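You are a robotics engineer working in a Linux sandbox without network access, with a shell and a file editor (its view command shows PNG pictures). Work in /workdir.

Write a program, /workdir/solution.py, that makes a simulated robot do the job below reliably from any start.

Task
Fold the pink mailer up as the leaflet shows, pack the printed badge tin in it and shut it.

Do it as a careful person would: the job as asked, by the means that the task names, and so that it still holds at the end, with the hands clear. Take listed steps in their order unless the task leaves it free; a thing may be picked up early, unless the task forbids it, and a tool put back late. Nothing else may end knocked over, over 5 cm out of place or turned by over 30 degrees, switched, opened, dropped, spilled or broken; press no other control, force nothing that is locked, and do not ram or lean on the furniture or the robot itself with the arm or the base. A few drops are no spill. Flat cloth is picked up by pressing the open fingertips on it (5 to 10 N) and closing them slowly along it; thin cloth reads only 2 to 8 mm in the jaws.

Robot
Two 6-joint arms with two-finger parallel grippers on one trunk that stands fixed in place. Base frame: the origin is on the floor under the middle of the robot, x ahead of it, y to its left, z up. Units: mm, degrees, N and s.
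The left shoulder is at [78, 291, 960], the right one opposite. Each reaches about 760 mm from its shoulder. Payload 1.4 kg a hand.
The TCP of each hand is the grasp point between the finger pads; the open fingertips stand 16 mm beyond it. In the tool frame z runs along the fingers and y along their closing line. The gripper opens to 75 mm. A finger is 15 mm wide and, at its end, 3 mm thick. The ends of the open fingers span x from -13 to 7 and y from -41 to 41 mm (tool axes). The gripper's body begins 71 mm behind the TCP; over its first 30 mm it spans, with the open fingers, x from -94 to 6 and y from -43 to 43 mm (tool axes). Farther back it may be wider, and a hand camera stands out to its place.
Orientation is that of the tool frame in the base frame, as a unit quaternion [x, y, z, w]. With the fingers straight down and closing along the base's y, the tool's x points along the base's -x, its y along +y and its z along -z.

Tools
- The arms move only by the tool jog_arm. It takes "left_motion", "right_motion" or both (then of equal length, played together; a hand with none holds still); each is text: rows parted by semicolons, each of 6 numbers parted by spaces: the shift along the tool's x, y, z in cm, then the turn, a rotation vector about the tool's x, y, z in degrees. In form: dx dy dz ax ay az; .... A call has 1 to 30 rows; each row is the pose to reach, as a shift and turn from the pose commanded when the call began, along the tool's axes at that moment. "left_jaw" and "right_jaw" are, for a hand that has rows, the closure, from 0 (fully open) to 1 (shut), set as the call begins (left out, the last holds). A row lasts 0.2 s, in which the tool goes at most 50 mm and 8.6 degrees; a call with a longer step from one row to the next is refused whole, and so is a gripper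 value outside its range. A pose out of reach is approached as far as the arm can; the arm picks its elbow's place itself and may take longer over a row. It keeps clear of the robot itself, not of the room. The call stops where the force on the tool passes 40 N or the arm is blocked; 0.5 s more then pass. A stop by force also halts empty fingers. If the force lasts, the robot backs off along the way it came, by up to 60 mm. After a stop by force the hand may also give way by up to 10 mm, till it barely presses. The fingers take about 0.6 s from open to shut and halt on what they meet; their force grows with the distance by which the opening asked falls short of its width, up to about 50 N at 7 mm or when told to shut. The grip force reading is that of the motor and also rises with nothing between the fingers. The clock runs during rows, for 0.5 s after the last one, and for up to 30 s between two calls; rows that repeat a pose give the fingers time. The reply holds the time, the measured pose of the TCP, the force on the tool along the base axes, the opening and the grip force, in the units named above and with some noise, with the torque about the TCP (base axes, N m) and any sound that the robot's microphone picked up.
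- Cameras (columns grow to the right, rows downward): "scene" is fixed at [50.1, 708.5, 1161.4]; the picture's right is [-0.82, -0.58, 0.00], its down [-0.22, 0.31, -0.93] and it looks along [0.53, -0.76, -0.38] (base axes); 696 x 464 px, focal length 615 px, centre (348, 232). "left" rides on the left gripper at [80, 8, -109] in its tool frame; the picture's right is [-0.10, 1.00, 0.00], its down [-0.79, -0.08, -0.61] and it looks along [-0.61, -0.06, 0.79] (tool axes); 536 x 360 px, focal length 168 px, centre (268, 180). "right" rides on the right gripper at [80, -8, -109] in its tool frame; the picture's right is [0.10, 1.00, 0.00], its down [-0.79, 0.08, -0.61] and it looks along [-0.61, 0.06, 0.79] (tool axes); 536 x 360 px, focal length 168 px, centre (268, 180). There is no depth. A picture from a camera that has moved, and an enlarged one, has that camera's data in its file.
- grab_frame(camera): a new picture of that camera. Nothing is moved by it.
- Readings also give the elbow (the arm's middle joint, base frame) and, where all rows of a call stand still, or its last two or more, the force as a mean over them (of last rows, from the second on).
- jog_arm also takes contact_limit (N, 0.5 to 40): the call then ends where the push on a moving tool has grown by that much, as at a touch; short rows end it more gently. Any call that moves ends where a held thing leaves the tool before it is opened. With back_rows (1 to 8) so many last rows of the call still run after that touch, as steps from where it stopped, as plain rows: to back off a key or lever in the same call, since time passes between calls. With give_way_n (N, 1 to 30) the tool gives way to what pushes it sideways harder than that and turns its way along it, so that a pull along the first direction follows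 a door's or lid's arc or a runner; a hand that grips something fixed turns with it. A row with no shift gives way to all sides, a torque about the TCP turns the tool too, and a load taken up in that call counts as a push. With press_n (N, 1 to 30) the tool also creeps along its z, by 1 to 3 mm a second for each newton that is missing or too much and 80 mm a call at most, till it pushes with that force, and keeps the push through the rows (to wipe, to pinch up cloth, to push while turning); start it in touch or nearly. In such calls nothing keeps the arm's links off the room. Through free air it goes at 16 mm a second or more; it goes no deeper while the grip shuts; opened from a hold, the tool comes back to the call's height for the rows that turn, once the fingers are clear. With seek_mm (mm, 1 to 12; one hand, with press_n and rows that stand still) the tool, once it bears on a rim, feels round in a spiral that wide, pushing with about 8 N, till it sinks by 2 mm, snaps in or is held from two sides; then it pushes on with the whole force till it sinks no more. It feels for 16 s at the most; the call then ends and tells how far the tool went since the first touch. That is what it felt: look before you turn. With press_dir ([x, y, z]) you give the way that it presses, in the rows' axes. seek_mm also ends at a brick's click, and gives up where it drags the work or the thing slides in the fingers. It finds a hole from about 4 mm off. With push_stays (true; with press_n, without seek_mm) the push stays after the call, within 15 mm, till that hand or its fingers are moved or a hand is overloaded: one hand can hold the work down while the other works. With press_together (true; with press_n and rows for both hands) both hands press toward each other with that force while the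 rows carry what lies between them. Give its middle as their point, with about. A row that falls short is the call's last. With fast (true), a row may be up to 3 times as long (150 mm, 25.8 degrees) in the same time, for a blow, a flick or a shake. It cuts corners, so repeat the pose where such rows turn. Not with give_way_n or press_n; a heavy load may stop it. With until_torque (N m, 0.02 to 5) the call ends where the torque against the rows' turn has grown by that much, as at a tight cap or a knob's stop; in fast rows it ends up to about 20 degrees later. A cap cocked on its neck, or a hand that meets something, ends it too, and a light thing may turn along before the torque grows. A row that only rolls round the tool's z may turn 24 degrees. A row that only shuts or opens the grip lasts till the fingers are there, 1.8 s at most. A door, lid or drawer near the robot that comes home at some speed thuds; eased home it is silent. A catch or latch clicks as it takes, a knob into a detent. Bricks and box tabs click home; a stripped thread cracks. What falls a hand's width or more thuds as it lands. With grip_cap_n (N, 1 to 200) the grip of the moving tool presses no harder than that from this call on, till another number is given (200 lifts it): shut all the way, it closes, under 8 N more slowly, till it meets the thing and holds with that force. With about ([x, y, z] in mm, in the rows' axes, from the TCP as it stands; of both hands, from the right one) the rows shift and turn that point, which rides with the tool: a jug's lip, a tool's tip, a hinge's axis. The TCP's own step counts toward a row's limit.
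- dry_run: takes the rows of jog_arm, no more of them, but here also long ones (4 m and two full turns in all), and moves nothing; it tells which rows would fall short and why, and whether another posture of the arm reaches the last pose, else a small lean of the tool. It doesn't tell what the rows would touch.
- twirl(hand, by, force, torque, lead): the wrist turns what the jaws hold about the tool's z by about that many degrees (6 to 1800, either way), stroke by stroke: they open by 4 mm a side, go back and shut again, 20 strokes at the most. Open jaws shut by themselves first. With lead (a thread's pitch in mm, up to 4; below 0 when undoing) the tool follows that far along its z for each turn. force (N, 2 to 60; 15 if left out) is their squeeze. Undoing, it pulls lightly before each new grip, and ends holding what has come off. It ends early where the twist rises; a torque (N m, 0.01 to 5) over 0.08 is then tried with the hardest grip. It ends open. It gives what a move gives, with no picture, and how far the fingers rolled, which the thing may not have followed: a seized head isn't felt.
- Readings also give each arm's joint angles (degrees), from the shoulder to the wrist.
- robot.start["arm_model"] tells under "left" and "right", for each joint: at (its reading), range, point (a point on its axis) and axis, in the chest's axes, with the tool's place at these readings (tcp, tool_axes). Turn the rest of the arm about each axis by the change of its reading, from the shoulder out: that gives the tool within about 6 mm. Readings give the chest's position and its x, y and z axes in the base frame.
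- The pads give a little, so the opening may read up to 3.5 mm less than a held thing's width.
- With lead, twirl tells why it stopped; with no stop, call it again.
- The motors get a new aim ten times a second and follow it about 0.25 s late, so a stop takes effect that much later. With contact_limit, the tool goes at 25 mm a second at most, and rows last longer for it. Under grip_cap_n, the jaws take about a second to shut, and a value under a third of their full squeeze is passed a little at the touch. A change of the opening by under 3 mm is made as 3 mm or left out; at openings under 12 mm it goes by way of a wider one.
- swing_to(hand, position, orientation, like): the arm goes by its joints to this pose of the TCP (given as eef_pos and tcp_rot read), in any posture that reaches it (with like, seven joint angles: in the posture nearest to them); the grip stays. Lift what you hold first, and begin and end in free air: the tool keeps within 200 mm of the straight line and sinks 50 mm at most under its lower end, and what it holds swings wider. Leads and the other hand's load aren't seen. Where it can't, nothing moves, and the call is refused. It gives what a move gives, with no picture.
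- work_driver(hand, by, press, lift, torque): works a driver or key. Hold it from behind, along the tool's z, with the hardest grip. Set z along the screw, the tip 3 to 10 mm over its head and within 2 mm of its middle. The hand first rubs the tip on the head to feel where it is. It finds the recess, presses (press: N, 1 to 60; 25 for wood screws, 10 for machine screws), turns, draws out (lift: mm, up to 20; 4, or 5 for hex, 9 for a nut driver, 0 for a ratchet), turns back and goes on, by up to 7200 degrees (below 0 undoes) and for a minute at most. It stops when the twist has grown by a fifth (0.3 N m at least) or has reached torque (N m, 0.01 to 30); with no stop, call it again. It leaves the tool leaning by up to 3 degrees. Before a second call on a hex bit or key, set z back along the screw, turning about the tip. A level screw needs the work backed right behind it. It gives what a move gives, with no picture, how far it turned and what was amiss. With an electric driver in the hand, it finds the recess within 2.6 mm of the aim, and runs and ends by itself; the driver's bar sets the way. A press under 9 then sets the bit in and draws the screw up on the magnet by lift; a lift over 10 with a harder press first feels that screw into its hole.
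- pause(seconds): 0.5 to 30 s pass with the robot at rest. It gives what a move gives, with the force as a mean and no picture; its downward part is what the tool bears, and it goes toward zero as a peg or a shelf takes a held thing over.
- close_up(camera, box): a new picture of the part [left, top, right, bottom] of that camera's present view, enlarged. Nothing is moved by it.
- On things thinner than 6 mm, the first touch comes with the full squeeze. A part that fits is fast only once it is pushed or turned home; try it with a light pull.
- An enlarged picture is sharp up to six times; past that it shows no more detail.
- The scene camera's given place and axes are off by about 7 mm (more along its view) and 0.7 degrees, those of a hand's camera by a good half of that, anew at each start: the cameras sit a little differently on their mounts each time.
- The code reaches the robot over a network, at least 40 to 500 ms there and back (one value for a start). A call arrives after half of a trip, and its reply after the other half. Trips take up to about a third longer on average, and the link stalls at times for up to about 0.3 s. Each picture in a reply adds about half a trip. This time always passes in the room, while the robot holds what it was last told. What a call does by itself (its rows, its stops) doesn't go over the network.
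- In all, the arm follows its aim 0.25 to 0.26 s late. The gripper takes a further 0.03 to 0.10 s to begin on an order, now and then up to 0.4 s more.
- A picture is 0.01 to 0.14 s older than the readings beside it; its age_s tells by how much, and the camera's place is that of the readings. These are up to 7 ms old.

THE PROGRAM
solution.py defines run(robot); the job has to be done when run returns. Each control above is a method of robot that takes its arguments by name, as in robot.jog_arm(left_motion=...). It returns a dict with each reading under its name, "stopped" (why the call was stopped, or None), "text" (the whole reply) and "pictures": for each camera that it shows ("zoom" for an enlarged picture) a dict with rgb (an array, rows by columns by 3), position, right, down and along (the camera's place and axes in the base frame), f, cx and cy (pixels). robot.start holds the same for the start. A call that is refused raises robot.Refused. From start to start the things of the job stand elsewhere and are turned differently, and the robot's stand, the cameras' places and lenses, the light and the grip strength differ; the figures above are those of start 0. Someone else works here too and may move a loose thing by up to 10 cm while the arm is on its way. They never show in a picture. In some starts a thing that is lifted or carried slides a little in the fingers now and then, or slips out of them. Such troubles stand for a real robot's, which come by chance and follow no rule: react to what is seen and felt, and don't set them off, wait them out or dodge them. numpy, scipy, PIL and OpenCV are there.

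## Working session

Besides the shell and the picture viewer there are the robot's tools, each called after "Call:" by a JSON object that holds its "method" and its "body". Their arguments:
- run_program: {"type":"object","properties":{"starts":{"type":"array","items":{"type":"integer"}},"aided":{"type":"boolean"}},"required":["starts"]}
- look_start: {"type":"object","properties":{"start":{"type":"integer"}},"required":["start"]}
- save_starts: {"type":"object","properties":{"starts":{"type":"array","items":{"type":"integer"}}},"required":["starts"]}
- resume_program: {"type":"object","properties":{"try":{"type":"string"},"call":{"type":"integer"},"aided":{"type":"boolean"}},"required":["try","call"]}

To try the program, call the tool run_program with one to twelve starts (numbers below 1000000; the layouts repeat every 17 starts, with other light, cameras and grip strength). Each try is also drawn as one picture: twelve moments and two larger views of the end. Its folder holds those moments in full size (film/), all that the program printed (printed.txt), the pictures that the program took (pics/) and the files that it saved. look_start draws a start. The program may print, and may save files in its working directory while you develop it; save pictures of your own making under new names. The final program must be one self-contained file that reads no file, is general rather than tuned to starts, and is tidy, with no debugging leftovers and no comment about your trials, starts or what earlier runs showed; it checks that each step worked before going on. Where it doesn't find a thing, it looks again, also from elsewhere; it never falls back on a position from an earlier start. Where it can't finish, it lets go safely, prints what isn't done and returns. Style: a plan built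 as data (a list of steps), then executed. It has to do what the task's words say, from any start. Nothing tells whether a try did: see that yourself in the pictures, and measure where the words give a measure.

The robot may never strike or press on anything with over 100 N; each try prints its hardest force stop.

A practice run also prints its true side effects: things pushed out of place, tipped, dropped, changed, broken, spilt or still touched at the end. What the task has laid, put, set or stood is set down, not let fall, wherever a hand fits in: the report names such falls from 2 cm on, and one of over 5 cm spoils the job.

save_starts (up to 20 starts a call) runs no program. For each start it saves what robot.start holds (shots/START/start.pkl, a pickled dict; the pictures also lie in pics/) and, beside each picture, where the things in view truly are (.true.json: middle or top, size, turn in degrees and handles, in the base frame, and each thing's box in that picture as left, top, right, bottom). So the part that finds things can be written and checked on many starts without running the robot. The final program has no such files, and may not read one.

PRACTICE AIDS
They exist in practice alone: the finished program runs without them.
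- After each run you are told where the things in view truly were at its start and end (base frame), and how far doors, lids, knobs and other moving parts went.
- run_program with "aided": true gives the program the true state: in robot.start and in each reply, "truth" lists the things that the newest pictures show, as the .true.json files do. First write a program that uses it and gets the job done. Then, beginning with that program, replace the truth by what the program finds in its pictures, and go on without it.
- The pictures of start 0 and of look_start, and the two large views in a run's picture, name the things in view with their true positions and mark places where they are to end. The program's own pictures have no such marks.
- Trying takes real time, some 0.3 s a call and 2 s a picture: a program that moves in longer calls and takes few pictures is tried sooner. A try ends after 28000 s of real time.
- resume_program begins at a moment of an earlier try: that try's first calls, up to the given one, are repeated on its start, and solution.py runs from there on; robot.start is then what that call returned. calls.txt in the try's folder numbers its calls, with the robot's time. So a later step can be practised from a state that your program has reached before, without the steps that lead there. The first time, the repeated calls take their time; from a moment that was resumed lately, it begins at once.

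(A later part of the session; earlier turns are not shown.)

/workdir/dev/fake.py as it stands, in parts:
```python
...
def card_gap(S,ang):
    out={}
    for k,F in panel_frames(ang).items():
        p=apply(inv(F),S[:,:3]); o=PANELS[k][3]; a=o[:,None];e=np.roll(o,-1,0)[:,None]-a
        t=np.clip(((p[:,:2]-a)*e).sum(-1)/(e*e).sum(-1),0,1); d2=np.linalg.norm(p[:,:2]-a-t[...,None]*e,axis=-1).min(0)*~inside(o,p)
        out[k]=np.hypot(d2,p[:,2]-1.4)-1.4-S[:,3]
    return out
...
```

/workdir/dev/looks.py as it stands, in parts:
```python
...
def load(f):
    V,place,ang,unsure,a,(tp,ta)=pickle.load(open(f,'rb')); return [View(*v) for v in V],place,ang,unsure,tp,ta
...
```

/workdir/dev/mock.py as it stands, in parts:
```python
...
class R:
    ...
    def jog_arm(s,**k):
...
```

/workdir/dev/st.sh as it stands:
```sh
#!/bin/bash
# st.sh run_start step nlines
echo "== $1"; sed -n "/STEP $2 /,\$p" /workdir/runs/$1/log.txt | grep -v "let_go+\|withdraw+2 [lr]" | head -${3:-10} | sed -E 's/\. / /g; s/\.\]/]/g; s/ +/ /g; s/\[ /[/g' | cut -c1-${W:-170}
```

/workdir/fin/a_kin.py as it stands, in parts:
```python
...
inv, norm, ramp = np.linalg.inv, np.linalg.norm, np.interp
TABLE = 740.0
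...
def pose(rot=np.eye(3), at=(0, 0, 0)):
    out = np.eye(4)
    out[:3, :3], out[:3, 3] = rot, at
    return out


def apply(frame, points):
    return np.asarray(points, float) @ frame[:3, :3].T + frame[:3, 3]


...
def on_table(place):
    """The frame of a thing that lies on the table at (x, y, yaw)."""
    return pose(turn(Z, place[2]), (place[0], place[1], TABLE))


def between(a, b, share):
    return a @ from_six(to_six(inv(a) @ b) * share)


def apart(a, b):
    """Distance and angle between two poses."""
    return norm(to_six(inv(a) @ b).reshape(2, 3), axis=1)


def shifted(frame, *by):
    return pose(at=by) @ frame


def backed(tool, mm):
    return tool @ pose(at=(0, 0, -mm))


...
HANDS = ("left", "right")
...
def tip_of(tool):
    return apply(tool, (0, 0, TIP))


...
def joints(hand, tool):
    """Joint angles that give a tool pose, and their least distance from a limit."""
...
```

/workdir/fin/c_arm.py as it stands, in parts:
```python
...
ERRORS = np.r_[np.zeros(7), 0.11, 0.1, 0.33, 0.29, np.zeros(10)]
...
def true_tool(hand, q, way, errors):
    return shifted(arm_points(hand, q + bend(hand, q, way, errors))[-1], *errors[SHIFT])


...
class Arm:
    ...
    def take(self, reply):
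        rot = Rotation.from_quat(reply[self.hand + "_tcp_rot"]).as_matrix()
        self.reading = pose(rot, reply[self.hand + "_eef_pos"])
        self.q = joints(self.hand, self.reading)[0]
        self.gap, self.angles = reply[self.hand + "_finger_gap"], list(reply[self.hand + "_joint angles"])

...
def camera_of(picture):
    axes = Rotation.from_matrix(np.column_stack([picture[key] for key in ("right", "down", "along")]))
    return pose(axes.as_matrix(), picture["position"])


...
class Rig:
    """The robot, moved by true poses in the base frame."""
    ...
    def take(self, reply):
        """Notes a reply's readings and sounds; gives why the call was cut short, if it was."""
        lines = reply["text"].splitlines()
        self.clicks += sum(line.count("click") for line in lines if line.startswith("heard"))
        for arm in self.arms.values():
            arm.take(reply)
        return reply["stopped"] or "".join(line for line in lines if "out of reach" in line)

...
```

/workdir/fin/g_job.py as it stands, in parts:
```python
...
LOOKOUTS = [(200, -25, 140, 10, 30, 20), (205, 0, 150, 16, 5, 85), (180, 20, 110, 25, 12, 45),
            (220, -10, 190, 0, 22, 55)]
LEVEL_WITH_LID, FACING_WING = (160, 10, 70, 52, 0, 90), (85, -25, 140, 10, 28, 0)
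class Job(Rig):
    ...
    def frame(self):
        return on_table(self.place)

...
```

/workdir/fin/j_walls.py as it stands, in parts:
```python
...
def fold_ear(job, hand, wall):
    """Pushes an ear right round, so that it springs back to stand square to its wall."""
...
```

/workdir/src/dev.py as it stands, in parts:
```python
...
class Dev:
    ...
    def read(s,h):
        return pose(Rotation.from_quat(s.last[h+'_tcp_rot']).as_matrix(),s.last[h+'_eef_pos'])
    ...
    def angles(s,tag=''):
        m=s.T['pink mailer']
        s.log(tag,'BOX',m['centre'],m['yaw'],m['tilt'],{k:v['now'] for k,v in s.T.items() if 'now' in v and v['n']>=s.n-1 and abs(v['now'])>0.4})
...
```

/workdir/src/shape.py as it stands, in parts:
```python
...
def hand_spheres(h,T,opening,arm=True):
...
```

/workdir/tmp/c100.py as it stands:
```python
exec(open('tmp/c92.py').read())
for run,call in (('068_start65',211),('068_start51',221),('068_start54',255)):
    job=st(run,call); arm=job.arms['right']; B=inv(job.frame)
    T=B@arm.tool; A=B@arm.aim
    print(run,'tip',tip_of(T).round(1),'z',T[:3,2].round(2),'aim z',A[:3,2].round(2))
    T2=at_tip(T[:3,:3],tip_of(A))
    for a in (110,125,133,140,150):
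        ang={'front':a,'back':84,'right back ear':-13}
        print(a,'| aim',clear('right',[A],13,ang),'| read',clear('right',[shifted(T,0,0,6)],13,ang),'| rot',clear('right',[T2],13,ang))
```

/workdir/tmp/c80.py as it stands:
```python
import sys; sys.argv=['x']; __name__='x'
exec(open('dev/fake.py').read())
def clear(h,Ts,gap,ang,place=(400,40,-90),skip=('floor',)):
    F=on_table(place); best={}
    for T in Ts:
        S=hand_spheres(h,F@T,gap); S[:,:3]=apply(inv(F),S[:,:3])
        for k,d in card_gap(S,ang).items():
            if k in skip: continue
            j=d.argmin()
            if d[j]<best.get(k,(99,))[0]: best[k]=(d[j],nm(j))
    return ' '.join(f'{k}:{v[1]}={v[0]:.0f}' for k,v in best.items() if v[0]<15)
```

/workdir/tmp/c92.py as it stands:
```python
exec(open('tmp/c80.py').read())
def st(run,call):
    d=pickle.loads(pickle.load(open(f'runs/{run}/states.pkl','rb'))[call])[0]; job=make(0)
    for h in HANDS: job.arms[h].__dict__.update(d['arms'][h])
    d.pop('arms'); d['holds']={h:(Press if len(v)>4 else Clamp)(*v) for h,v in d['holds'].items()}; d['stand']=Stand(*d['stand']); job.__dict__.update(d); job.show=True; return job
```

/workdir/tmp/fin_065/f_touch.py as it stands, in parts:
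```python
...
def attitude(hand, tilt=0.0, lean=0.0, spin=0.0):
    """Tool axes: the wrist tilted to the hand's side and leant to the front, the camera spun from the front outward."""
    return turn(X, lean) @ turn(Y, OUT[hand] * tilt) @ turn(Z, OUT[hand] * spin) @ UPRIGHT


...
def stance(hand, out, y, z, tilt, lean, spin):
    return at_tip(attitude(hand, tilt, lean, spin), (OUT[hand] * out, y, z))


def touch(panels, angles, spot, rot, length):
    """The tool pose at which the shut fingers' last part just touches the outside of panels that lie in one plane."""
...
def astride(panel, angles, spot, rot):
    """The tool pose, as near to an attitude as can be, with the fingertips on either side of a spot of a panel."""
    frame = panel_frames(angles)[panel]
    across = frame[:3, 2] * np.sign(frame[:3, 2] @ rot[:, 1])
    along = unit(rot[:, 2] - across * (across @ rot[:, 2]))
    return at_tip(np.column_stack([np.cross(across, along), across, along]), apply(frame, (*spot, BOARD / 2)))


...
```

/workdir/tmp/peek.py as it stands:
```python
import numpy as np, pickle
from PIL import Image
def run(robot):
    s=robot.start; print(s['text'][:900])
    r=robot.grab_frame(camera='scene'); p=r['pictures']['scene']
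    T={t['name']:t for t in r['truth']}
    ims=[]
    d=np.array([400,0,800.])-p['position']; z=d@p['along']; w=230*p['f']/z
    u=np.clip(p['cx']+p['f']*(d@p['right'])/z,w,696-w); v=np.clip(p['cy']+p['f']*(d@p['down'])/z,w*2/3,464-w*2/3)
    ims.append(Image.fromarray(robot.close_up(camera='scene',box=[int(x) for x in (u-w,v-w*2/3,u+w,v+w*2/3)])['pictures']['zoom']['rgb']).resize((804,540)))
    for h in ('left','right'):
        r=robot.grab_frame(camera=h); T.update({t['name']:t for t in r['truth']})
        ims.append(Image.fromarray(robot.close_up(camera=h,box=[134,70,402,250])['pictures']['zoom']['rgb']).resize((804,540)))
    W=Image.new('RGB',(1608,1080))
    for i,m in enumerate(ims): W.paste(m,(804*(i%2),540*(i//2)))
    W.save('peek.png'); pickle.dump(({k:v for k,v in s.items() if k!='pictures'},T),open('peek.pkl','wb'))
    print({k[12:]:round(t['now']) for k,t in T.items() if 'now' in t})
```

```bash
cd /workdir; cat > tmp/c102.py <<'E'
exec(open('tmp/c92.py').read())
np.set_printoptions(precision=2)
job=st('068_start51',564); job.place=np.array([379+6,-35-1,-95.])
s,T=pickle.load(open('runs/069_start51/peek.pkl','rb'))
for h in HANDS:
    arm=job.arms[h]; arm.take(s); B=inv(job.frame)@arm.tool
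    print(h,'tip',tip_of(B),'z',B[:3,2],'y',B[:3,1],'q',arm.q,'\n  errors',arm.errors)
A=astride('right wing',job.angles,(111,183),attitude('right',27,0,90)); print(tip_of(A),A[:3,2],A[:3,1],job.angles)
E
OMP_NUM_THREADS=1 python3 tmp/c102.py; cat runs/067_start51/pics/537_right.json; cat fin/e_find.py | sed -n 1,75p
```

```text
left tip [-36.56 -60.28  33.9 ] z [ 0.69 -0.02 -0.72] y [ 0.02  1.   -0.  ] q [ 36.03  27.98 125.24   1.6   53.98 -50.63] 
  errors [-0.27 -0.81  0.48 -0.78 -0.36 -0.73  0.    0.1   0.09  0.28  0.15 -0.    3.01 -1.59 -0.59  1.68  0.65  8.05 -0.01  0.22  0.12]
right tip [208.64  13.23 150.  ] z [-0.28  0.06 -0.96] y [ 0.   -1.   -0.06] q [ 14.07  20.28  98.94  41.88  56.9  -63.24] 
  errors [-0.11 -0.35 -0.3  -1.4   0.5  -0.8   0.    0.1   0.08  0.25  0.3  -0.   -3.02  1.59  1.33 -1.42 -2.85 10.75  0.2   0.09  0.11]
[110.92  53.45 127.76] [-0.45  0.06 -0.89] [-0.07 -1.   -0.03] {'front': np.float64(90.83626407348284), 'back': np.float64(88.3100321141095), 'lid': np.float64(3.6513819298999497), 'tuck': np.float64(-4.412231263507387), 'left front ear': 90, 'left back ear': 90, 'left wing': np.float64(88.01756631148166), 'left outer': 90, 'left top': 90, 'left inner': 90, 'right front ear': 90, 'right back ear': 90, 'right wing': np.float64(4.120217529321994), 'right outer': 90, 'right top': 90, 'right inner': 90}
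{"position": [250.6, -292.7, 929.8], "right": [-0.4547, 0.8894, 0.0458], "down": [0.2034, 0.0536, 0.9777], "along": [0.8671, 0.4539, -0.2053], "f": 167.7, "cx": 268.0, "cy": 180.0, "age_s": 0.115}# ---------------------------------------------------------------- finding things, and the arms' errors

CELL = 4.0
GROUND = np.mgrid[0:900:CELL, -560:720:CELL].transpose(1, 2, 0)
Sighting = namedtuple("Sighting", "shot camera weight")


def from_above(view, image, ground, height):
    """A picture's values at points of a level plane, and how squarely it shows them, from 0 to 1."""
    points = np.insert(ground, 2, TABLE + height, axis=-1)
    local = apply(inv(view.camera), points)
    return sample(image, view.pixels(local)), view.cells(local)[2] * unit(view.camera[:3, 3] - points)[..., 2] ** 3


def find_blank(views):
    """The rough place of the flat blank: where its shape covers most pink and least else."""
    votes, count = 0, 0.05
    for view in views:
        pink, shown = from_above(view, view.pink, GROUND, BOARD)
        votes, count = votes + np.sign(pink - 0.1) * shown, count + shown
    around = np.mgrid[-280:281:CELL, -280:281:CELL].transpose(1, 2, 0)
    fits = []
    for yaw in range(-270, 90, 4):
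        shape = (panel_at(around @ turn(Z, yaw)[:2, :2]) >= 0).astype(np.float32)
        score = cv2.filter2D(np.float32(votes / count), -1, shape / shape.sum(), borderType=cv2.BORDER_CONSTANT)
        fits.append((score.max(), *GROUND.reshape(-1, 2)[score.argmax()], yaw))
    if max(fits)[0] < 0.25:
        raise Setback("the flat mailer is not to be seen")
    return np.array(max(fits)[1:])


def sight_blank(shot, view, place):
    """The camera's pose in the frame of the flat blank, from the blank's rim alone; None if it doesn't fit."""
    flat, x = standing(place, {}), np.zeros(6)
    for reach in (24, 18, 13, 9, 6, 4, 3, 2, 2):
        rim, share = view.match(inv(view.camera @ from_six(x)) @ flat, reach, RIM_OUTERMOST)
        x, information = robust_step(lambda x: view.misses(inv(view.camera @ from_six(x)) @ flat, rim),
                                     x, np.zeros(6), np.repeat([30.0, 5.0], 3), reach / 8)
    if share < 0.8 or len(rim.panel) < 70:
        return None
    doubt = inv(information) + np.diag(np.repeat([0.3, 0.1], 3) ** 2)
    return Sighting(shot, inv(on_table(place)) @ view.camera @ from_six(x), inv(np.linalg.cholesky(doubt)))


def fit_errors(rounds, places):
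    """Both arms' errors from rounds of sightings, the blank's place in each round, and the misfit of the last."""
    size = 2 * len(ERRORS)

    def misses(x):
        errors = dict(zip(HANDS, x[:size].reshape(2, -1)))
        parts = [(errors[hand] - ERRORS) / ERRORS_SPREAD for hand in HANDS]
        for sightings, place in zip(rounds, x[size:].reshape(-1, 3)):
            parts += [weight @ to_six(inv(on_table(place) @ camera) @ true_camera(shot, errors[shot.hand]))
                      for shot, camera, weight in sightings]
        return np.concatenate(parts)

    fit = least_squares(misses, np.r_[ERRORS, ERRORS, np.ravel(places)], method="lm", ftol=1e-3)
    misfit = np.sqrt(np.mean(fit.fun[-6 * len(rounds[-1]):] ** 2))
    return dict(zip(HANDS, fit.x[:size].reshape(2, -1))), list(fit.x[size:].reshape(-1, 3)), misfit


TIN = np.array([95.0, 55.0, 24.0])
TIN_RIM = np.array(list(along_outline(TIN[:2] / 2 * [(1, -1), (1, 1), (-1, 1), (-1, -1)], 3)))
TIN_RIM = TIN_RIM[(abs(TIN_RIM[:, :2]) < TIN[:2] / 2 - 12).any(1)]


def find_tin(views, near, within, height=0.0):
    """The place of the tin, a white oblong with a pink print, or None if it isn't seen so near to a point."""
    around = np.mgrid[-within - 70:within + 70:3.0, -within - 70:within + 70:3.0].transpose(1, 2, 0)
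    light, printed, count = 0, 0, 0.01
    for view in views:
        green, square = from_above(view, np.log(view.rgb[..., 1] + 20), around + near, height + TIN[2])
        pink = from_above(view, view.pink, around + near, height + TIN[2])[0]
        level = cv2.blur(green * square, (75, 75)) / (cv2.blur(square, (75, 75)) + 1e-6)
        light = light + square * np.where(pink < 0.1, np.clip(green - level, -0.15, 0.25), 0)
```

```bash
cd /workdir && sed -i 's/inv(job.frame)@arm.tool/inv(job.frame)@true_tool(h,arm.q,arm.way*0,arm.errors)/' tmp/c102.py && OMP_NUM_THREADS=1 python3 tmp/c102.py | cut -c1-170 | grep -v errors; sed -i 's/T=B@arm.tool/T=B@true_tool("right",arm.q,arm.way,arm.errors)/' tmp/c100.py; sed -i '1a np.set_printoptions(precision=2)' tmp/c100.py;  OMP_NUM_THREADS=1 python3 tmp/c100.py
```

```text
left tip [-39.68 -60.62  31.65] z [ 0.69 -0.   -0.73] y [0.01 1.   0.  ] q [ 36.03  27.98 125.24   1.6   53.98 -50.63] 
right tip [ 91.76  74.74 161.52] z [-0.6   0.1  -0.79] y [-0.05 -0.99 -0.09] q [ 14.07  20.28  98.94  41.88  56.9  -63.24] 
[110.92  53.45 127.76] [-0.45  0.06 -0.89] [-0.07 -1.   -0.03] {'front': np.float64(90.83626407348284), 'back': np.float64(88.3100321141095), 'lid': np.float64(3.65138192
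068_start65 tip [52.7  6.6 -2.3] z [-0.59  0.17 -0.79] aim z [-0.61  0.18 -0.77]
110 | aim front:fing=12 right front ear:fing=14 | read front:fing=6 right front ear:fing=7 | rot front:fing=14
125 | aim front:fing=5 right front ear:fing=8 | read front:fing=-2 right front ear:fing=2 | rot front:fing=7 right front ear:fing=11
133 | aim front:fing=3 right front ear:fing=8 | read front:fing=-4 right front ear:fing=3 | rot front:fing=5 right front ear:fing=10
140 | aim front:fing=2 right front ear:fing=10 | read front:fing=-4 right front ear:fing=5 | rot front:fing=3 right front ear:fing=12
150 | aim front:fing=2 right front ear:fing=13 | read front:fing=-5 right front ear:fing=9 | rot front:fing=3 right front ear:fing=15
068_start51 tip [53.4  9.  -2.8] z [-0.59  0.17 -0.79] aim z [-0.61  0.18 -0.77]
110 | aim front:fing=13 | read front:fing=8 right front ear:fing=9 | rot front:fing=14
125 | aim front:fing=6 right front ear:fing=9 | read front:fing=0 right front ear:fing=4 | rot front:fing=7 right front ear:fing=11
133 | aim front:fing=4 right front ear:fing=9 | read front:fing=-2 right front ear:fing=3 | rot front:fing=5 right front ear:fing=11
140 | aim front:fing=2 right front ear:fing=10 | read front:fing=-2 right front ear:fing=4 | rot front:fing=3 right front ear:fing=12
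150 | aim front:fing=3 right front ear:fing=14 | read front:fing=-3 right front ear:fing=8 | rot front:fing=3
068_start54 tip [51.2  6.4 -2.2] z [-0.6   0.16 -0.79] aim z [-0.61  0.18 -0.77]
110 | aim front:fing=13 right front ear:fing=15 | read front:fing=6 right front ear:fing=8 | rot front:fing=15
125 | aim front:fing=6 right front ear:fing=9 | read front:fing=-1 right front ear:fing=3 | rot front:fing=7 right front ear:fing=11
133 | aim front:fing=3 right front ear:fing=9 | read front:fing=-3 right front ear:fing=3 | rot front:fing=5 right front ear:fing=10
140 | aim front:fing=2 right front ear:fing=10 | read front:fing=-4 right front ear:fing=5 | rot front:fing=3 right front ear:fing=12
150 | aim front:fing=3 right front ear:fing=13 | read front:fing=-5 right front ear:fing=10 | rot front:fing=3 right front ear:fing=15
```

```bash
cd /workdir && cat > tmp/c103.py <<'E'
exec(open('tmp/c92.py').read())
import json,glob,os
runs=os.environ['R'].split()
job=st('068_start51',564)
d=pickle.loads(pickle.load(open('runs/068_start51/states.pkl','rb'))[564])[0]
mount={s[0]:s[3] for r in d['rounds'] for s,c,w in r}
for run in runs:
  for R in sorted(glob.glob(f'runs/{run}*')):
    grabs=[l.split()[0] for l in open(R+'/calls.txt') if 'grab_frame' in l or 'close_up' in l]
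    fs=sorted(f for f in glob.glob(R+'/pics/*.json') if '/000_' not in f and 'true' not in f); out=[]
    for f,c in zip(fs,grabs):
        h=f.split('_')[-1][:-5]
        if h not in HANDS: continue
        T=camera_of(json.load(open(f)))@inv(mount[h]); q=joints(h,T)[0]; T=true_tool(h,q,np.zeros(6),ERRORS)
        offs=[(apart(pose(T[:3,:3]),pose((on_table((0,0,-90))@stance(h,*l))[:3,:3]))[1],k,tip_of(T)[2]-TABLE-l[2]) for k,l in enumerate(LOOKOUTS+[LEVEL_WITH_LID,FACING_WING])]
        a,k,dz=min(offs)
        if int(c)>85 and (a>5 or abs(dz)>15): out.append(f'{c}{h[0]}{k}:{a:.0f}/{dz:.0f}')
    print(R[5:],' '.join(out))
E
R=067 OMP_NUM_THREADS=1 python3 tmp/c103.py | cut -c1-330
```

```text
067_start51 406r1:6/-88 419r1:15/-27 467r0:10/17 470r1:10/20 480r0:11/4 482r1:11/7 492r0:11/6 494r5:10/25 504r0:11/5 506r5:10/25 516r0:11/5 518r5:10/24
067_start52 87l5:8/8 90l4:18/48 91r4:15/53 93l3:27/-72 94r1:24/-38 430r1:10/-81 443r1:11/-25
067_start54 97l3:17/7 98r3:17/8 100l1:17/27 101r1:18/26 103l5:41/8 104r5:40/3 106l5:7/9 107r5:8/7 109l4:18/48 110r4:21/46 112l3:27/-72 113r3:29/-70
067_start55 154l3:19/10 155r3:16/8 157l1:17/23 158r1:21/32 160l5:42/9 161r2:39/38 163l5:8/8 166l4:20/46 167r4:18/49 169l1:29/-32 170r1:26/-33 503r1:12/-81 516r1:15/-24
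067_start56 395r1:9/-88 408r1:14/-25
067_start58 136r1:5/-0 143r0:5/1 146r1:5/-1 264r0:5/2 292r0:5/2 306r0:5/1 320r0:5/1 348r1:5/-2 355r0:5/2 395r1:9/-84 408r1:17/-21 411r0:5/2 468r0:5/1 470r1:5/-2 482r5:5/1 491r0:5/1 493r5:5/-0 504r0:5/1 506r1:5/-2 515r0:5/1 517r1:5/-1 522r0:5/1 524r1:5/-1 533r1:5/-1 544r0:5/2 572r0:5/1 575r4:6/-11
067_start59 427r1:6/-87 440r1:14/-26 606l4:5/-5
067_start60 398r1:6/-86 411r1:14/-26
067_start63 403r1:7/-88 405r1:6/-88 418r1:14/-28
067_start65 
067_start66 394r1:8/-88 407r1:16/-25
067_start67 415r1:5/-86 428r1:14/-25 594l4:5/-7
```

```bash
cd /workdir && sed -n 419,470p runs/067_start51/calls.txt | awk '{printf "%s:%.1f%s ",$1,$2-p,substr($4,1,1); p=$2}'; echo; sed -n 408,459p runs/067_start56/calls.txt | awk '{printf "%s:%.1f%s ",$1,$2-p,substr($4,1,1); p=$2}'; echo;  grep -c swing runs/067_*/calls.txt | tr '\n' ' '; grep -h "left the tool" runs/0[56]*/log.txt | sed 's/^\[[0-9]*\] //' | cut -c1-260 | sort | uniq -c | sort -rn | head -12
```

```text
419:1097.8g 420:4.9j 421:0.6g 422:0.7g 423:4.8j 424:0.5g 425:0.7g 426:4.0j 427:1.9j 428:1.8j 429:1.1j 430:2.4j 431:2.3j 432:2.2j 433:2.4j 434:4.5j 435:0.5g 436:4.8j 437:0.5g 438:3.2j 439:2.1j 440:1.8j 441:1.1j 442:5.8j 443:2.9j 444:1.8j 445:2.2j 446:2.8j 447:0.4g 448:3.7j 449:0.4g 450:5.9j 451:2.0j 452:4.9j 453:1.7j 454:2.2j 455:1.6j 456:1.4j 457:2.4j 458:4.6j 459:0.4g 460:3.7j 461:0.4g 462:2.9j 463:1.8j 464:2.2j 465:4.6j 466:0.5g 467:0.7g 468:4.9j 469:0.4g 470:0.8g 
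408:1003.5g 409:4.8j 410:0.3g 411:0.6g 412:4.6j 413:0.3g 414:0.5g 415:3.8j 416:1.8j 417:1.6j 418:1.0j 419:2.2j 420:2.2j 421:2.0j 422:2.2j 423:4.4j 424:0.3g 425:4.6j 426:0.3g 427:3.0j 428:2.0j 429:1.6j 430:1.0j 431:5.6j 432:2.8j 433:2.0j 434:2.0j 435:2.6j 436:0.3g 437:3.4j 438:0.4g 439:5.6j 440:1.8j 441:4.6j 442:1.6j 443:1.4j 444:1.2j 445:2.2j 446:4.4j 447:0.3g 448:3.4j 449:0.3g 450:2.7j 451:1.6j 452:2.0j 453:4.4j 454:0.3g 455:0.5g 456:4.7j 457:0.3g 458:0.5g 459:3.8j 
runs/067_start51/calls.txt:6 runs/067_start52/calls.txt:4 runs/067_start54/calls.txt:6 runs/067_start55/calls.txt:4 runs/067_start56/calls.txt:4 runs/067_start58/calls.txt:4 runs/067_start59/calls.txt:4 runs/067_start60/calls.txt:4 runs/067_start63/calls.txt:4 runs/067_start65/calls.txt:6 runs/067_start66/calls.txt:4 runs/067_start67/calls.txt:4       3 SETBACK squeeze+1 stopped in row 3 (right hand): the held thing left the tool; the commanded pose is now the measured one
      1 SETBACK roll_side+29 stopped in row 2 (left hand): the held thing left the tool; the commanded pose is now the measured one
      1 SETBACK reach_lid+4 stopped in row 7 (right hand): the held thing left the tool; the commanded pose is now the measured one
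      1 SETBACK crease_wing+18 stopped in row 3 (right hand): the held thing left the tool; the commanded pose is now the measured one
      1 SETBACK crease_wing+18 stopped in row 3 (left hand): the held thing left the tool; the commanded pose is now the measured one
      1 SETBACK carry_tin+3 stopped in row 4 (right hand): the held thing left the tool; the commanded pose is now the measured one
```

```bash
cd /workdir; W=230 dev/st.sh 068_start51 15 16 | awk '/STEP 18/{exit}1'; W=160 dev/st.sh 068_start65 22 20 | awk '/STEP 23/{exit}1'; W=160 dev/st.sh 068_start51 5 30 | awk '/STEP 9/{exit}1'
```

```text
== 068_start51
[302] STEP 15 fold the right front ear in t=718
[309] look[(0.95)] [404 44 -85] err [5 -1 -0] 
[322] look[(0.94)] [404 43 -85] err [5 -1 -0] lfe=92(96) rfe=95
[323] STEP 16 fold the right back ear in t=775
[328] SETBACK fold_ear+18 stopped in row 6 (right hand): the force on the tool passed its limit at 40 N (the readings are from after the stop); the commanded pose is now the measured one
[344] look[(0.93)] [389 45 -86] err [5 -1 0] back=65
[357] look[(0.97)] [391 45 -86] err [5 -1 -0] rbe=94
[358] STEP 17 square the walls t=856
[359] square_walls+12 r aim [55 -87 83] err [0 -1 -1] push [0 0 0] gap 0.0
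[360] square_walls+13 r aim [55 -87 33] err [0 -1 -2] push [0 0 0] gap 0.0
[361] square_walls+14 r aim [55 -62 43] err [0 0 -0] push [0 2 0] gap 0.0
[362] square_walls+15 r aim [85 -77 89] err [1 -1 -1] push [0 0 0] gap 0.0
[363] square_walls+18 r aim [170 0 110] err [-0 -0 -2] push [0 0 0] gap 0.0
[364] square_walls+19 r aim [85 142 71] err [1 -1 -2] push [0 0 0] gap 0.0
[365] square_walls+20 r aim [85 78 105] err [1 -2 -3] push [0 -1 0] gap 0.0
[366] square_walls+21 r aim [175 105 107] err [-0 -1 -1] push [0 0 0] gap 0.0
== 068_start65
[449] STEP 22 pack the tin t=919
[451] tin [461 -289 -90] ([454.0, -286.0, 752.0], 90.0)
[452] take_tin+16 r aim [334 15 9] err [1 -1 20] push [0 0 0] gap 74.9
[453] take_tin+17 r aim [334 15 9] err [0 -3 18] push [0 0 0] gap 50.2
[453] SETBACK take_tin+17 the tin is not in the fingers
[469] look[(0.95)] [406 42 -83] err [8 -0 0] lt=90 li=90
[471] tin None ([397.0, -334.0, 752.0], 89.0)
[473] tin [406 -336 -91] ([397.0, -334.0, 752.0], 89.0)
[475] tin [405 -336 -91] ([397.0, -334.0, 752.0], 89.0)
[488] tin [405 46 -83] ([398.0, 43.0, 755.0], 97.0)
[494] look[(0.95)] [408 44 -84] err [8 0 0] 
== 068_start51
[89] STEP 5 lift the back wall t=188
[92] take+3 r aim [65 -20 6] err [6 -6 -7] push [0 0 -24] gap 59.8
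[96] peel_ear+11 l aim [-92 79 51] err [-12 -1 -12] push [3 -0 -7] gap 40.3
[102] look[(0.97)] [373 38 -84] err [5 -1 -0] lbe=21
[114] look[(0.93)] [373 38 -84] err [4 -1 -0] back=27 lbe=26
[115] STEP 6 raise the back wall t=258
[126] look[(0.96)] [373 38 -84] err [4 -1 -0] back=47
[127] STEP 7 crease the back wall t=301
[136] push_back_wall+18 l aim [-25 11 17] err [-5 5 11] push [0 -1 -10] gap 0.0
[145] look[(0.95)] [374 39 -84] err [5 -1 0] back=87 lbe=-6 rbe=-14
[146] STEP 8 slide the blank forward t=379
[153] look[(0.95)] [373 39 -84] err [4 -1 0] 
[163] look[(0.96)] [402 41 -87] err [4 -1 0] back=84
```

```bash
cd /workdir; for r in 068_start51:302:358 068_start54:339:375; do IFS=: read a b c <<< $r; sed -n $b,${c}p runs/$a/calls.txt | awk '{printf "%s:%.1f%s ",$1,$2-p,substr($4,1,1); p=$2}'; echo; done; awk '/STEP 13/{f=1} /STEP 17/{f=0} f' runs/068_start51/log.txt | cut -c1-170; grep "STEP 1[567]" runs/068_start54/log.txt; cat dev/st.sh
```

```text
302:718.3p 303:4.0j 304:4.5j 305:0.5g 306:0.7g 307:4.9j 308:0.4g 309:0.7g 310:3.4j 311:2.5j 312:2.8j 313:3.3j 314:2.4j 315:7.2j 316:1.5j 317:2.9j 318:2.3j 319:4.8j 320:0.5g 321:4.8j 322:0.5g 323:2.2p 324:1.6j 325:4.0j 326:2.4j 327:1.2s 328:1.2s 329:1.6j 330:1.6j 331:1.7j 332:2.0j 333:1.5j 334:2.0j 335:1.8j 336:1.9j 337:1.2s 338:1.2s 339:5.2j 340:0.4g 341:0.8g 342:4.8j 343:0.4g 344:0.8g 345:4.1j 346:2.4j 347:2.7j 348:4.0j 349:2.2j 350:7.0j 351:1.5j 352:3.0j 353:2.1j 354:4.6j 355:0.4g 356:5.0j 357:0.4g 358:2.3p 
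339:656.5p 340:3.6j 341:4.3j 342:0.0g 343:0.2g 344:4.3j 345:0.1g 346:0.2g 347:2.8j 348:2.0j 349:2.4j 350:3.1j 351:1.7j 352:6.7j 353:1.0j 354:2.6j 355:1.8j 356:4.4j 357:0.1g 358:4.3j 359:0.0g 360:1.7p 361:3.6j 362:1.8j 363:6.6j 364:1.0j 365:2.6j 366:1.8j 367:4.2j 368:0.1g 369:4.3j 370:0.1g 371:1.7p 372:3.0j 373:1.6j 374:2.4j 375:1.4j 
[277] STEP 13 fold the left front ear in t=644
[291]   look[(0.92)] [405.  44. -85.] err [ 5. -1.  0.]  front=77 lfe=90(96)
[292] STEP 14 fold the left back ear in t=688
[301]   look[(0.94)] [404.  44. -85.] err [ 5. -1.  0.]  back=70 lfe=91(96) lbe=91
[302] STEP 15 fold the right front ear in t=718
[309]   look[(0.95)] [404.  44. -85.] err [ 5. -1. -0.]  
[322]   look[(0.94)] [404.  43. -85.] err [ 5. -1. -0.]  lfe=92(96) rfe=95
[323] STEP 16 fold the right back ear in t=775
[328] SETBACK fold_ear+18 stopped in row 6 (right hand): the force on the tool passed its limit at 40 N (the readings are from after the stop); the commanded pose is now 
[334]     let_go+9 r aim [126. 127.   8.] err [-2. 23. 21.] push [0. 0. 0.] gap 74.6
[344]   look[(0.93)] [389.  45. -86.] err [ 5. -1.  0.]  back=65
[357]   look[(0.97)] [391.  45. -86.] err [ 5. -1. -0.]  rbe=94
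[339] STEP 15 fold the right front ear in t=656
[360] STEP 16 fold the right back ear in t=704
[371] STEP 17 square the walls t=732
#!/bin/bash
# st.sh run_start step nlines
echo "== $1"; sed -n "/STEP $2 /,\$p" /workdir/runs/$1/log.txt | grep -v "let_go+\|withdraw+2 [lr]" | head -${3:-10} | sed -E 's/\. / /g; s/\.\]/]/g; s/ +/ /g; s/\[ /[/g' | cut -c1-${W:-170}
```

```bash
cd /workdir && cat > solution.py <<'E'
import pickle
def run(robot):
    s=robot.start; keep=lambda r:{k:v for k,v in r.items() if k not in('pictures','truth')}
    print('\n'.join(l for l in s['text'].splitlines() if not any(w in l for w in ('chest','elbow','torque','joint'))), s['stopped'])
    z=';'.join(['0 0 0 0 0 0']*5); out=[keep(s)]
    for kw in (dict(right_motion=z),dict(left_motion=z)):
        r=robot.jog_arm(**kw); out.append(keep(r)); print(r['stopped'],[r[h+k] for h in('left','right') for k in('_eef_pos','_wrist_force')])
    pickle.dump(out,open('peek.pkl','wb'))
E
cp solution.py tmp/peek2.py
```

```text
(no output)
```

Call:
{"method": "resume_program", "body": {"try": "068_start51", "call": 324, "aided": true}}

```text
start 51: the program ran to its end; ended at 781 s after 2 calls; force stops 0; side effects: shop mailer is still touched; picture: runs/070_start51/film.png
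truly, at the start (base frame, mm): pink mailer middle [453.0, 84.0, 741.0], turned -43.0 degrees; printed badge tin middle [498.0, -179.0, 752.0], turned 51.0 degrees; pink mailer inside top [455.0, 87.0, 743.0], turned -43.0 degrees; pink mailer left front ear middle [313.0, 102.0, 741.0], turned to -0.0 degrees (shut 90.0, open 0.0); pink mailer left outer wall middle [365.0, 166.0, 741.0], turned to -0.0 degrees (shut 90.0, open 0.0); pink mailer left wall top middle [343.0, 186.0, 741.0], turned to 0.0 degrees (shut 90.0, open 0.0); pink mailer left inner wall middle [321.0, 206.0, 741.0], turned to 0.0 degrees (shut 90.0, open 0.0); pink mailer right front ear middle [481.0, -54.0, 741.0], turned to -0.0 degrees (shut 90.0, open 0.0); pink mailer front wall middle [396.0, 23.0, 741.0], turned to 0.0 degrees (shut 90.0, open 0.0); pink mailer left back ear middle [424.0, 222.0, 741.0], turned to 0.0 degrees (shut 90.0, open 0.0); pink mailer back wall middle [509.0, 145.0, 741.0], turned to -0.0 degrees (shut 90.0, open 0.0); pink mailer right outer wall middle [541.0, 2.0, 741.0], turned to -0.0 degrees (shut 90.0, open 0.0); pink mailer right wall top middle [563.0, -18.0, 741.0], turned to 0.0 degrees (shut 90.0, open 0.0); pink mailer right inner wall middle [584.0, -38.0, 741.0], turned to 0.0 degrees (shut 90.0, open 0.0); pink mailer left lid wing middle [491.0, 274.0, 741.0], turned to 0.0 degrees (shut 90.0, open 0.0); pink mailer lid middle [564.0, 205.0, 741.0], turned to -0.0 degrees (shut 90.0, open 0.0)
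truly, at the end (base frame, mm): pink mailer middle [399.0, 44.0, 741.0], turned -85.0 degrees; printed badge tin middle [460.0, -288.0, 752.0], turned 90.0 degrees; pink mailer inside top [403.0, 45.0, 743.0], turned -85.0 degrees; pink mailer left front ear middle [353.0, 128.0, 772.0], turned to 96.3 degrees (shut 90.0, open 0.0); pink mailer left back ear middle [434.0, 136.0, 774.0], turned to 93.0 degrees (shut 90.0, open 0.0); pink mailer left outer wall middle [389.0, 164.0, 742.0], turned to 0.0 degrees (shut 90.0, open 0.0); pink mailer front wall middle [336.0, 39.0, 767.0], turned to 74.8 degrees (shut 90.0, open 0.0); pink mailer back wall middle [465.0, 50.0, 766.0], turned to 69.4 degrees (shut 90.0, open 0.0); pink mailer left wall top middle [387.0, 194.0, 742.0], turned to 0.9 degrees (shut 90.0, open 0.0); pink mailer left inner wall middle [384.0, 223.0, 743.0], turned to 1.1 degrees (shut 90.0, open 0.0); pink mailer left lid wing middle [485.0, 153.0, 844.0], turned to 0.2 degrees (shut 90.0, open 0.0); pink mailer lid middle [493.0, 52.0, 843.0], turned to 0.1 degrees (shut 90.0, open 0.0); pink mailer right front ear middle [367.0, -46.0, 772.0], turned to 96.2 degrees (shut 90.0, open 0.0); pink mailer right inner wall middle [414.0, -134.0, 742.0], turned to 0.2 degrees (shut 90.0, open 0.0); pink mailer right lid wing middle [502.0, -49.0, 844.0], turned to 0.0 degrees (shut 90.0, open 0.0); pink mailer right wall top middle [412.0, -105.0, 742.0], turned to 0.5 degrees (shut 90.0, open 0.0)
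truly, parts that move: pink mailer left front ear turns from 90 (shut) to 0 (open) degrees: -0 at the start, -49.4 to 172 on the way, 96.3 at the end; pink mailer left outer wall turns from 90 (shut) to 0 (open) degrees: -0 at the start, -10.2 to 0.1 on the way, 0 at the end; pink mailer left wall top turns from 90 (shut) to 0 (open) degrees: 0 at the start, 0 to 5.7 on the way, 0.9 at the end; pink mailer left inner wall turns from 90 (shut) to 0 (open) degrees: 0 at the start, 0 to 1.3 on the way, 1.1 at the end; pink mailer right front ear turns from 90 (shut) to 0 (open) degrees: -0 at the start, -49.2 to 172 on the way, 96.2 at the end; pink mailer front wall turns from 90 (shut) to 0 (open) degrees: 0 at the start, 0 to 152.3 on the way, 74.8 at the end; pink mailer left back ear turns from 90 (shut) to 0 (open) degrees: 0 at the start, -29 to 171.9 on the way, 93 at the end; pink mailer back wall turns from 90 (shut) to 0 (open) degrees: -0 at the start, -0 to 148.3 on the way, 69.4 at the end
t: 776.7
left_eef_pos: [382.5, 94.3, 757.8]
left_tcp_rot: [0.657, 0.709, -0.132, 0.217]
left_wrist_force: [0.5, 0.5, 20.8]
left_mean force: [-0.45, 0.9, 20.07]
left_finger_gap: 29.8
left_finger_force: 0.1
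right_eef_pos: [398.0, -168.3, 901.5]
right_tcp_rot: [-0.668, 0.731, 0.085, 0.116]
right_wrist_force: [-3.8, -0.6, -0.4]
right_mean force: [-3.48, -0.48, -0.59]
right_finger_gap: 0.0
right_finger_force: 38.2 None
None [[382.5, 94.3, 757.8], [-1.6, 1.2, 21.2], [398.1, -168.3, 901.6], [-3.0, -0.9, -0.2]]
None [[382.5, 94.2, 757.8], [-0.5, 1.3, 20.2], [398.1, -168.0, 901.6], [-3.7, -1.9, -1.4]]
```

```bash
cd /workdir && cp tmp/final_067.py solution.py; cat dev/fake.py | cut -c1-220; cat dev/f.sh
```

```text
"""fake.py layouts first last [show] : ideal dry run"""
import sys,glob,pickle
exec(''.join(open(f).read() for f in sorted(glob.glob('fin/[a-z]_*.py'))))
exec(open('src/shape.py').read())
np.set_printoptions(precision=0,suppress=True,linewidth=200)
NF=len(FING)*2
def nm(i): return ('tip' if FING[i%len(FING),2]>5 else 'fing') if i<NF else 'rail' if i<NF+42 else 'mot' if i<NF+46 else 'cam' if i<NF+55 else 'arm'
def card_gap(S,ang):
    out={}
    for k,F in panel_frames(ang).items():
        p=apply(inv(F),S[:,:3]); o=PANELS[k][3]; a=o[:,None];e=np.roll(o,-1,0)[:,None]-a
        t=np.clip(((p[:,:2]-a)*e).sum(-1)/(e*e).sum(-1),0,1); d2=np.linalg.norm(p[:,:2]-a-t[...,None]*e,axis=-1).min(0)*~inside(o,p)
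        out[k]=np.hypot(d2,p[:,2]-1.4)-1.4-S[:,3]
    return out
class R0:
    start={h+k:v for h in HANDS for k,v in (('_tcp_rot',[0,1,0,0]),('_eef_pos',[380,70+SIDE[h]*210,880]),('_finger_gap',0),('_joint angles',[0]*7))}; Refused=KeyError; pause=staticmethod(lambda **k:None)
LIM={'jm':6,'trunk':0,'tab':8,'arms':28,'stand':8}
def play(job,moves,mm=20,**kw):
    fr=sys._getframe(1); free=mm>=20
    while fr.f_code.co_name in ('move','travel','lift','sweep','<lambda>'): fr=fr.f_back
    job.clicks+=1
    for h,m in moves.items():
        arm=job.arms[h]; w={}; hit={}; Ts=[]
        if m.gap is not None: arm.gap=m.gap if m.gap!=50 else 54
        for T in m.path or []:
            k=int(max(apart(arm.aim,T)/(10,8)))+1; Ts+=[between(arm.aim,T,(j+1)/k) for j in range(k)]; arm.aim=T
        def lo(k,v,x=''):
            if k not in w or v<w[k][0]: w[k]=(v,x)
        for i,T in enumerate(Ts if job.show else []):
            q,mg=joints(h,T); lo('jm',mg,'q%d'%np.minimum(q-JOINT_RANGE[:,0],JOINT_RANGE[:,1]-q).argmin()); S=hand_spheres(h,T,arm.gap)
            hub,cam,tip=apply(T,[WRIST_IN_TOOL,(88,0,-120),(0,0,16)]); lo('trunk',hub[0]-ramp(abs(hub[1]),(120,200),(255,205)),'hub'); lo('trunk',cam[0]-185,'cam'); lo('trunk',tip[0]-195,'tip')
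            up=S[:,2]-S[:,3]-740; up[[j for j in range(NF) if FING[j%len(FING),2]>-15]]=99; lo('tab',up.min(),nm(up.argmin()))
            c=job.stand.clearance(S[:,:3])-S[:,3]; lo('stand',c.min(),nm(c.argmin()))
            if len(moves)==1 or i==len(Ts)-1 and h=='right':
                A={h:(T,arm.gap),OTHER[h]:(job.arms[OTHER[h]].aim,job.arms[OTHER[h]].gap)}; g=arms_gap(*A['left'],*A['right']); lo('arms',g[0],nm(g[1][0])+'/'+nm(g[1][1]))
            S[:,:3]=apply(inv(job.frame),S[:,:3])
            if free:
                for k,dd in card_gap(S,job.angles).items():
                    for j in np.where(dd<6)[0]: v=hit.setdefault(k+':'+nm(j),[99,i,i]); v[0]=min(v[0],dd[j]); v[2]=i
        bad=' '.join(f'{k}={v:.0f}{x}' for k,(v,x) in w.items() if v<LIM[k])
        if bad or hit: print('     ',f'{fr.f_code.co_name}+{fr.f_lineno-fr.f_code.co_firstlineno}',h[0],len(Ts),bad,'|',' '.join(f'{k}={v[0]:.0f}@{v[1]}-{v[2]}' for k,v in hit.items()))
Rig.play=play; Rig.anchor=lambda *a:None; Rig.shoot=Rig.view=lambda *a:None; Arm.tool=property(lambda s:getattr(s,'aim',s.reading))
fit_mailer=lambda v,p,a,*x:(p,a,1); find_tin=lambda *a,**k:job.tin
def calibrate(job,bench):
    for v in SURVEY: job.play({h:Move(job.route(h,on_table(bench)@stance(h,*v)),0) for h in HANDS},40)
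_drag=drag
def drag(job,spots,course,*a):
    if job.show: print('   drag',*[v[:2] for v in spots.values()],job.place,course[-1])
    _drag(job,spots,course,*a)
L=pickle.load(open('dev/layouts.pkl','rb'))
def make(i):
    job=Job(R0); job.place,job.tin,st,job.front_edge,job.right_edge=L[i]; job.stand=Stand(*st); choose_sites(job); return job
if __name__=='__main__':
  for i in (L if sys.argv[1]=='all' else map(int,sys.argv[1].split(','))):
    job=make(i); print('==',i,job.flat_site,job.tin)
    for n,step in list(enumerate(PLAN))[1:int(sys.argv[3])+1]:
        job.show=n>=int(sys.argv[2]); t=job.tin
        if job.show and len(sys.argv)>4: print(' ',n,step.name)
        try: carry_out(job,step)
        except Setback as e: print('FAIL',n,e); break
        if t is not job.tin and job.show: print('   tin',job.tin)
#!/bin/bash
cd /workdir; python3 dev/fake.py "$@" 2>&1 | sed -E 's/\. / /g; s/\.\]/]/g; s/ +/ /g; s/\[ /[/g' | cut -c1-150 | grep -v "fing/fing | $\|pinch+4\|lever_wall+12 l 2 |"
```

```bash
cd /workdir && cat > tmp/c104.py <<'E'
exec(open('tmp/c92.py').read())
np.set_printoptions(precision=1)
def lowest(h,T,gap=0):
    S=hand_spheres(h,on_table((400,40,-90))@T,gap); u=S[:,2]-S[:,3]-740; return '%s %.1f'%(nm(u.argmin()),u.min())
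def dump(job,moves,mm=20,**kw):
    for h,m in moves.items():
        arm=job.arms[h]; n=0
        for T in m.path or []:
            k=int(max(apart(arm.aim,T)/(12,8)))+1
            for j in range(k):
                B=inv(job.frame)@between(arm.aim,T,(j+1)/k); n+=1
                if mm<30 and job.left>0 and (mm==12 or n%3==0): print(mm,tip_of(B),lowest(h,B),'jm %.0f'%joints(h,job.frame@B)[1],clear(h,[B],0,job.angles,job.place)); job.left-=1
            arm.aim=T
Rig.play=dump
job=st('068_start51',323); job.left=9; print(job.place,{k:round(v) for k,v in job.angles.items()}); fold_ear(job,'right','back')
E
OMP_NUM_THREADS=1 python3 tmp/c104.py; for d in runs/06[568]_start*; do awk '/STEP 14/{f=1} /STEP 16/{f=0} f&&/look/' $d/log.txt | grep -o " back=[0-9]*" | tail -1 | tr -d '\n'; done; python3 - <<'E'
from PIL import Image
import glob
print(glob.glob('/workdir/runs/068_start51/film/*'))
E
```

```text
[404.2  43.  -85.2] {'front': 75, 'back': 69, 'lid': 1, 'tuck': -1, 'left front ear': 92, 'left back ear': 91, 'left wing': 0, 'left outer': 0, 'left top': 2, 'left inner': 1, 'right front ear': 95, 'right back ear': -13, 'right wing': 0, 'right outer': -1, 'right top': 3, 'right inner': 0}
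12 [164.3 108.3  36.9] tip 33.1 jm 37 
12 [154.9 111.9  31.1] tip 27.3 jm 38 
12 [145.4 115.5  25.3] tip 21.5 jm 40 
12 [135.9 119.1  19.6] tip 15.7 jm 41 right wing:fing=9
12 [126.5 122.7  13.8] tip 10.0 jm 42 right back ear:fing=13 right wing:fing=1
12 [117.  126.3   8. ] tip 4.2 jm 43 right back ear:fing=8 right wing:fing=-7
11.200000000000001 [123.8 105.7   8. ] tip 4.2 jm 43 right back ear:fing=-2 right wing:fing=12
11.200000000000001 [133.5  78.9  16.8] tip 13.1 jm 43 right back ear:tip=-3
11.200000000000001 [132.4  58.8  24.6] tip 21.1 jm 45 right back ear:tip=12
 back=73 back=70 back=72 back=70 back=72 back=73 back=72 back=71 back=71 back=71 back=71 back=71 back=70 back=74 back=69 back=71 back=72 back=71 back=71 back=73 back=70 back=72 back=70 back=73 back=73['/workdir/runs/068_start51/film/09_1172s.png', '/workdir/runs/068_start51/film/05_395s.png', '/workdir/runs/068_start51/film/10_1443s.png', '/workdir/runs/068_start51/film/07_762s.png', '/workdir/runs/068_start51/film/03_154s.png', '/workdir/runs/068_start51/film/02_94s.png', '/workdir/runs/068_start51/film/00_0s.png', '/workdir/runs/068_start51/film/06_612s.png', '/workdir/runs/068_start51/film/04_245s.png', '/workdir/runs/068_start51/film/08_949s.png', '/workdir/runs/068_start51/film/01_44s.png', '/workdir/runs/068_start51/film/11_1687s.png']
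```

```bash
cd /workdir && cat > tmp/c105.py <<'E'
exec(open('tmp/c92.py').read())
np.set_printoptions(precision=0)
F=on_table((400,40,-88))
def gaps(T,ang,h='right'):
    S=hand_spheres(h,F@T,0); S[:,:3]=apply(inv(F),S[:,:3]); g=card_gap(S,ang)
    return min(g[k].min() for k in ('lid',h+' wing','tuck')),g[h+' back ear'].min(),(S[NF:,2]-S[NF:,3]).min()
def trial(back,e0,x0,tilt0,lean0,off,length=40,show=False):
    hand='right'; ear='right back ear'; before={'back':back,ear:e0}
    def tool_at(a):
        tool=touch([ear],{**before,ear:a},(ramp(a,(0,40),(x0,128)),79),attitude(hand,ramp(a,(0,60),(tilt0,35)),ramp(a,(-10,40),(lean0,20)),90),length)
        return shifted(tool,0,0,max(0,8-tip_of(tool)[2]))
    first=shifted(tool_at(e0),0,off,0); pre=shifted(backed(first,55),20,0,0)
    A=np.min([gaps(between(pre,first,t),before) for t in np.linspace(0,1,8)],0)
    B=np.array([gaps(tool_at(a),{**before,ear:a}) for a in range(e0,70,7)])
    if show:
        for a,b in zip(range(e0,70,7),B): print('   ',a,tip_of(tool_at(a)),b)
    return np.array([min(A[0],B[:,0].min()),A[1],min(A[2],B[:,2].min())]),tip_of(first)
for p in [(128,42,32,12),(128,42,32,8),(134,42,32,10),(128,42,24,10),(132,42,24,10),(128,46,24,10),(132,46,24,10),(128,42,16,10),(132,46,16,10),(132,46,20,10),(132,46,10,10),(135,46,20,10)]:
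    print(p,*[trial(b,e,*p)[0] for b,e in ((66,-14),(70,-14),(74,-14),(84,-6),(84,20))],trial(70,-14,*p)[1])
E
OMP_NUM_THREADS=1 python3 tmp/c105.py | tr -d . | tr -s ' '
```

```text
(128, 42, 32, 12) [-6 9 30] [-8 8 30] [-7 6 32] [-0 8 43] [10 10 53] [116 126 8]
(128, 42, 32, 8) [-4 7 30] [-5 5 30] [-4 4 32] [ 3 5 43] [13 7 53] [116 122 8]
(134, 42, 32, 10) [-3 11 30] [ 2 6 30] [ 4 5 34] [ 7 7 43] [15 8 53] [123 120 8]
(128, 42, 24, 10) [-5 9 32] [-4 6 32] [-4 6 37] [-3 8 45] [ 7 9 54] [119 112 9]
(132, 42, 24, 10) [ 1 8 32] [ 1 6 34] [-1 6 37] [ 1 8 45] [ 9 8 54] [124 109 10]
(128, 46, 24, 10) [-1 9 22] [-1 7 22] [-1 6 27] [ 2 8 35] [11 8 47] [119 112 9]
(132, 46, 24, 10) [ 4 9 22] [ 5 7 23] [ 4 6 28] [ 5 8 35] [13 9 47] [124 109 10]
(128, 42, 16, 10) [-4 7 33] [-6 7 36] [-9 7 40] [-7 9 47] [ 4 8 54] [121 105 11]
(132, 46, 16, 10) [ 4 7 23] [ 2 8 26] [-1 9 29] [-1 9 36] [ 9 9 48] [126 103 12]
(132, 46, 20, 10) [ 4 7 22] [ 4 7 25] [ 2 7 29] [ 3 8 36] [11 9 47] [125 105 11]
(132, 46, 10, 10) [ 1 8 24] [-1 8 27] [-4 9 30] [-4 9 36] [ 7 8 48] [126 100 13]
(135, 46, 20, 10) [ 9 7 22] [ 7 7 26] [ 5 7 29] [ 5 8 36] [13 8 48] [128 104 12]
```

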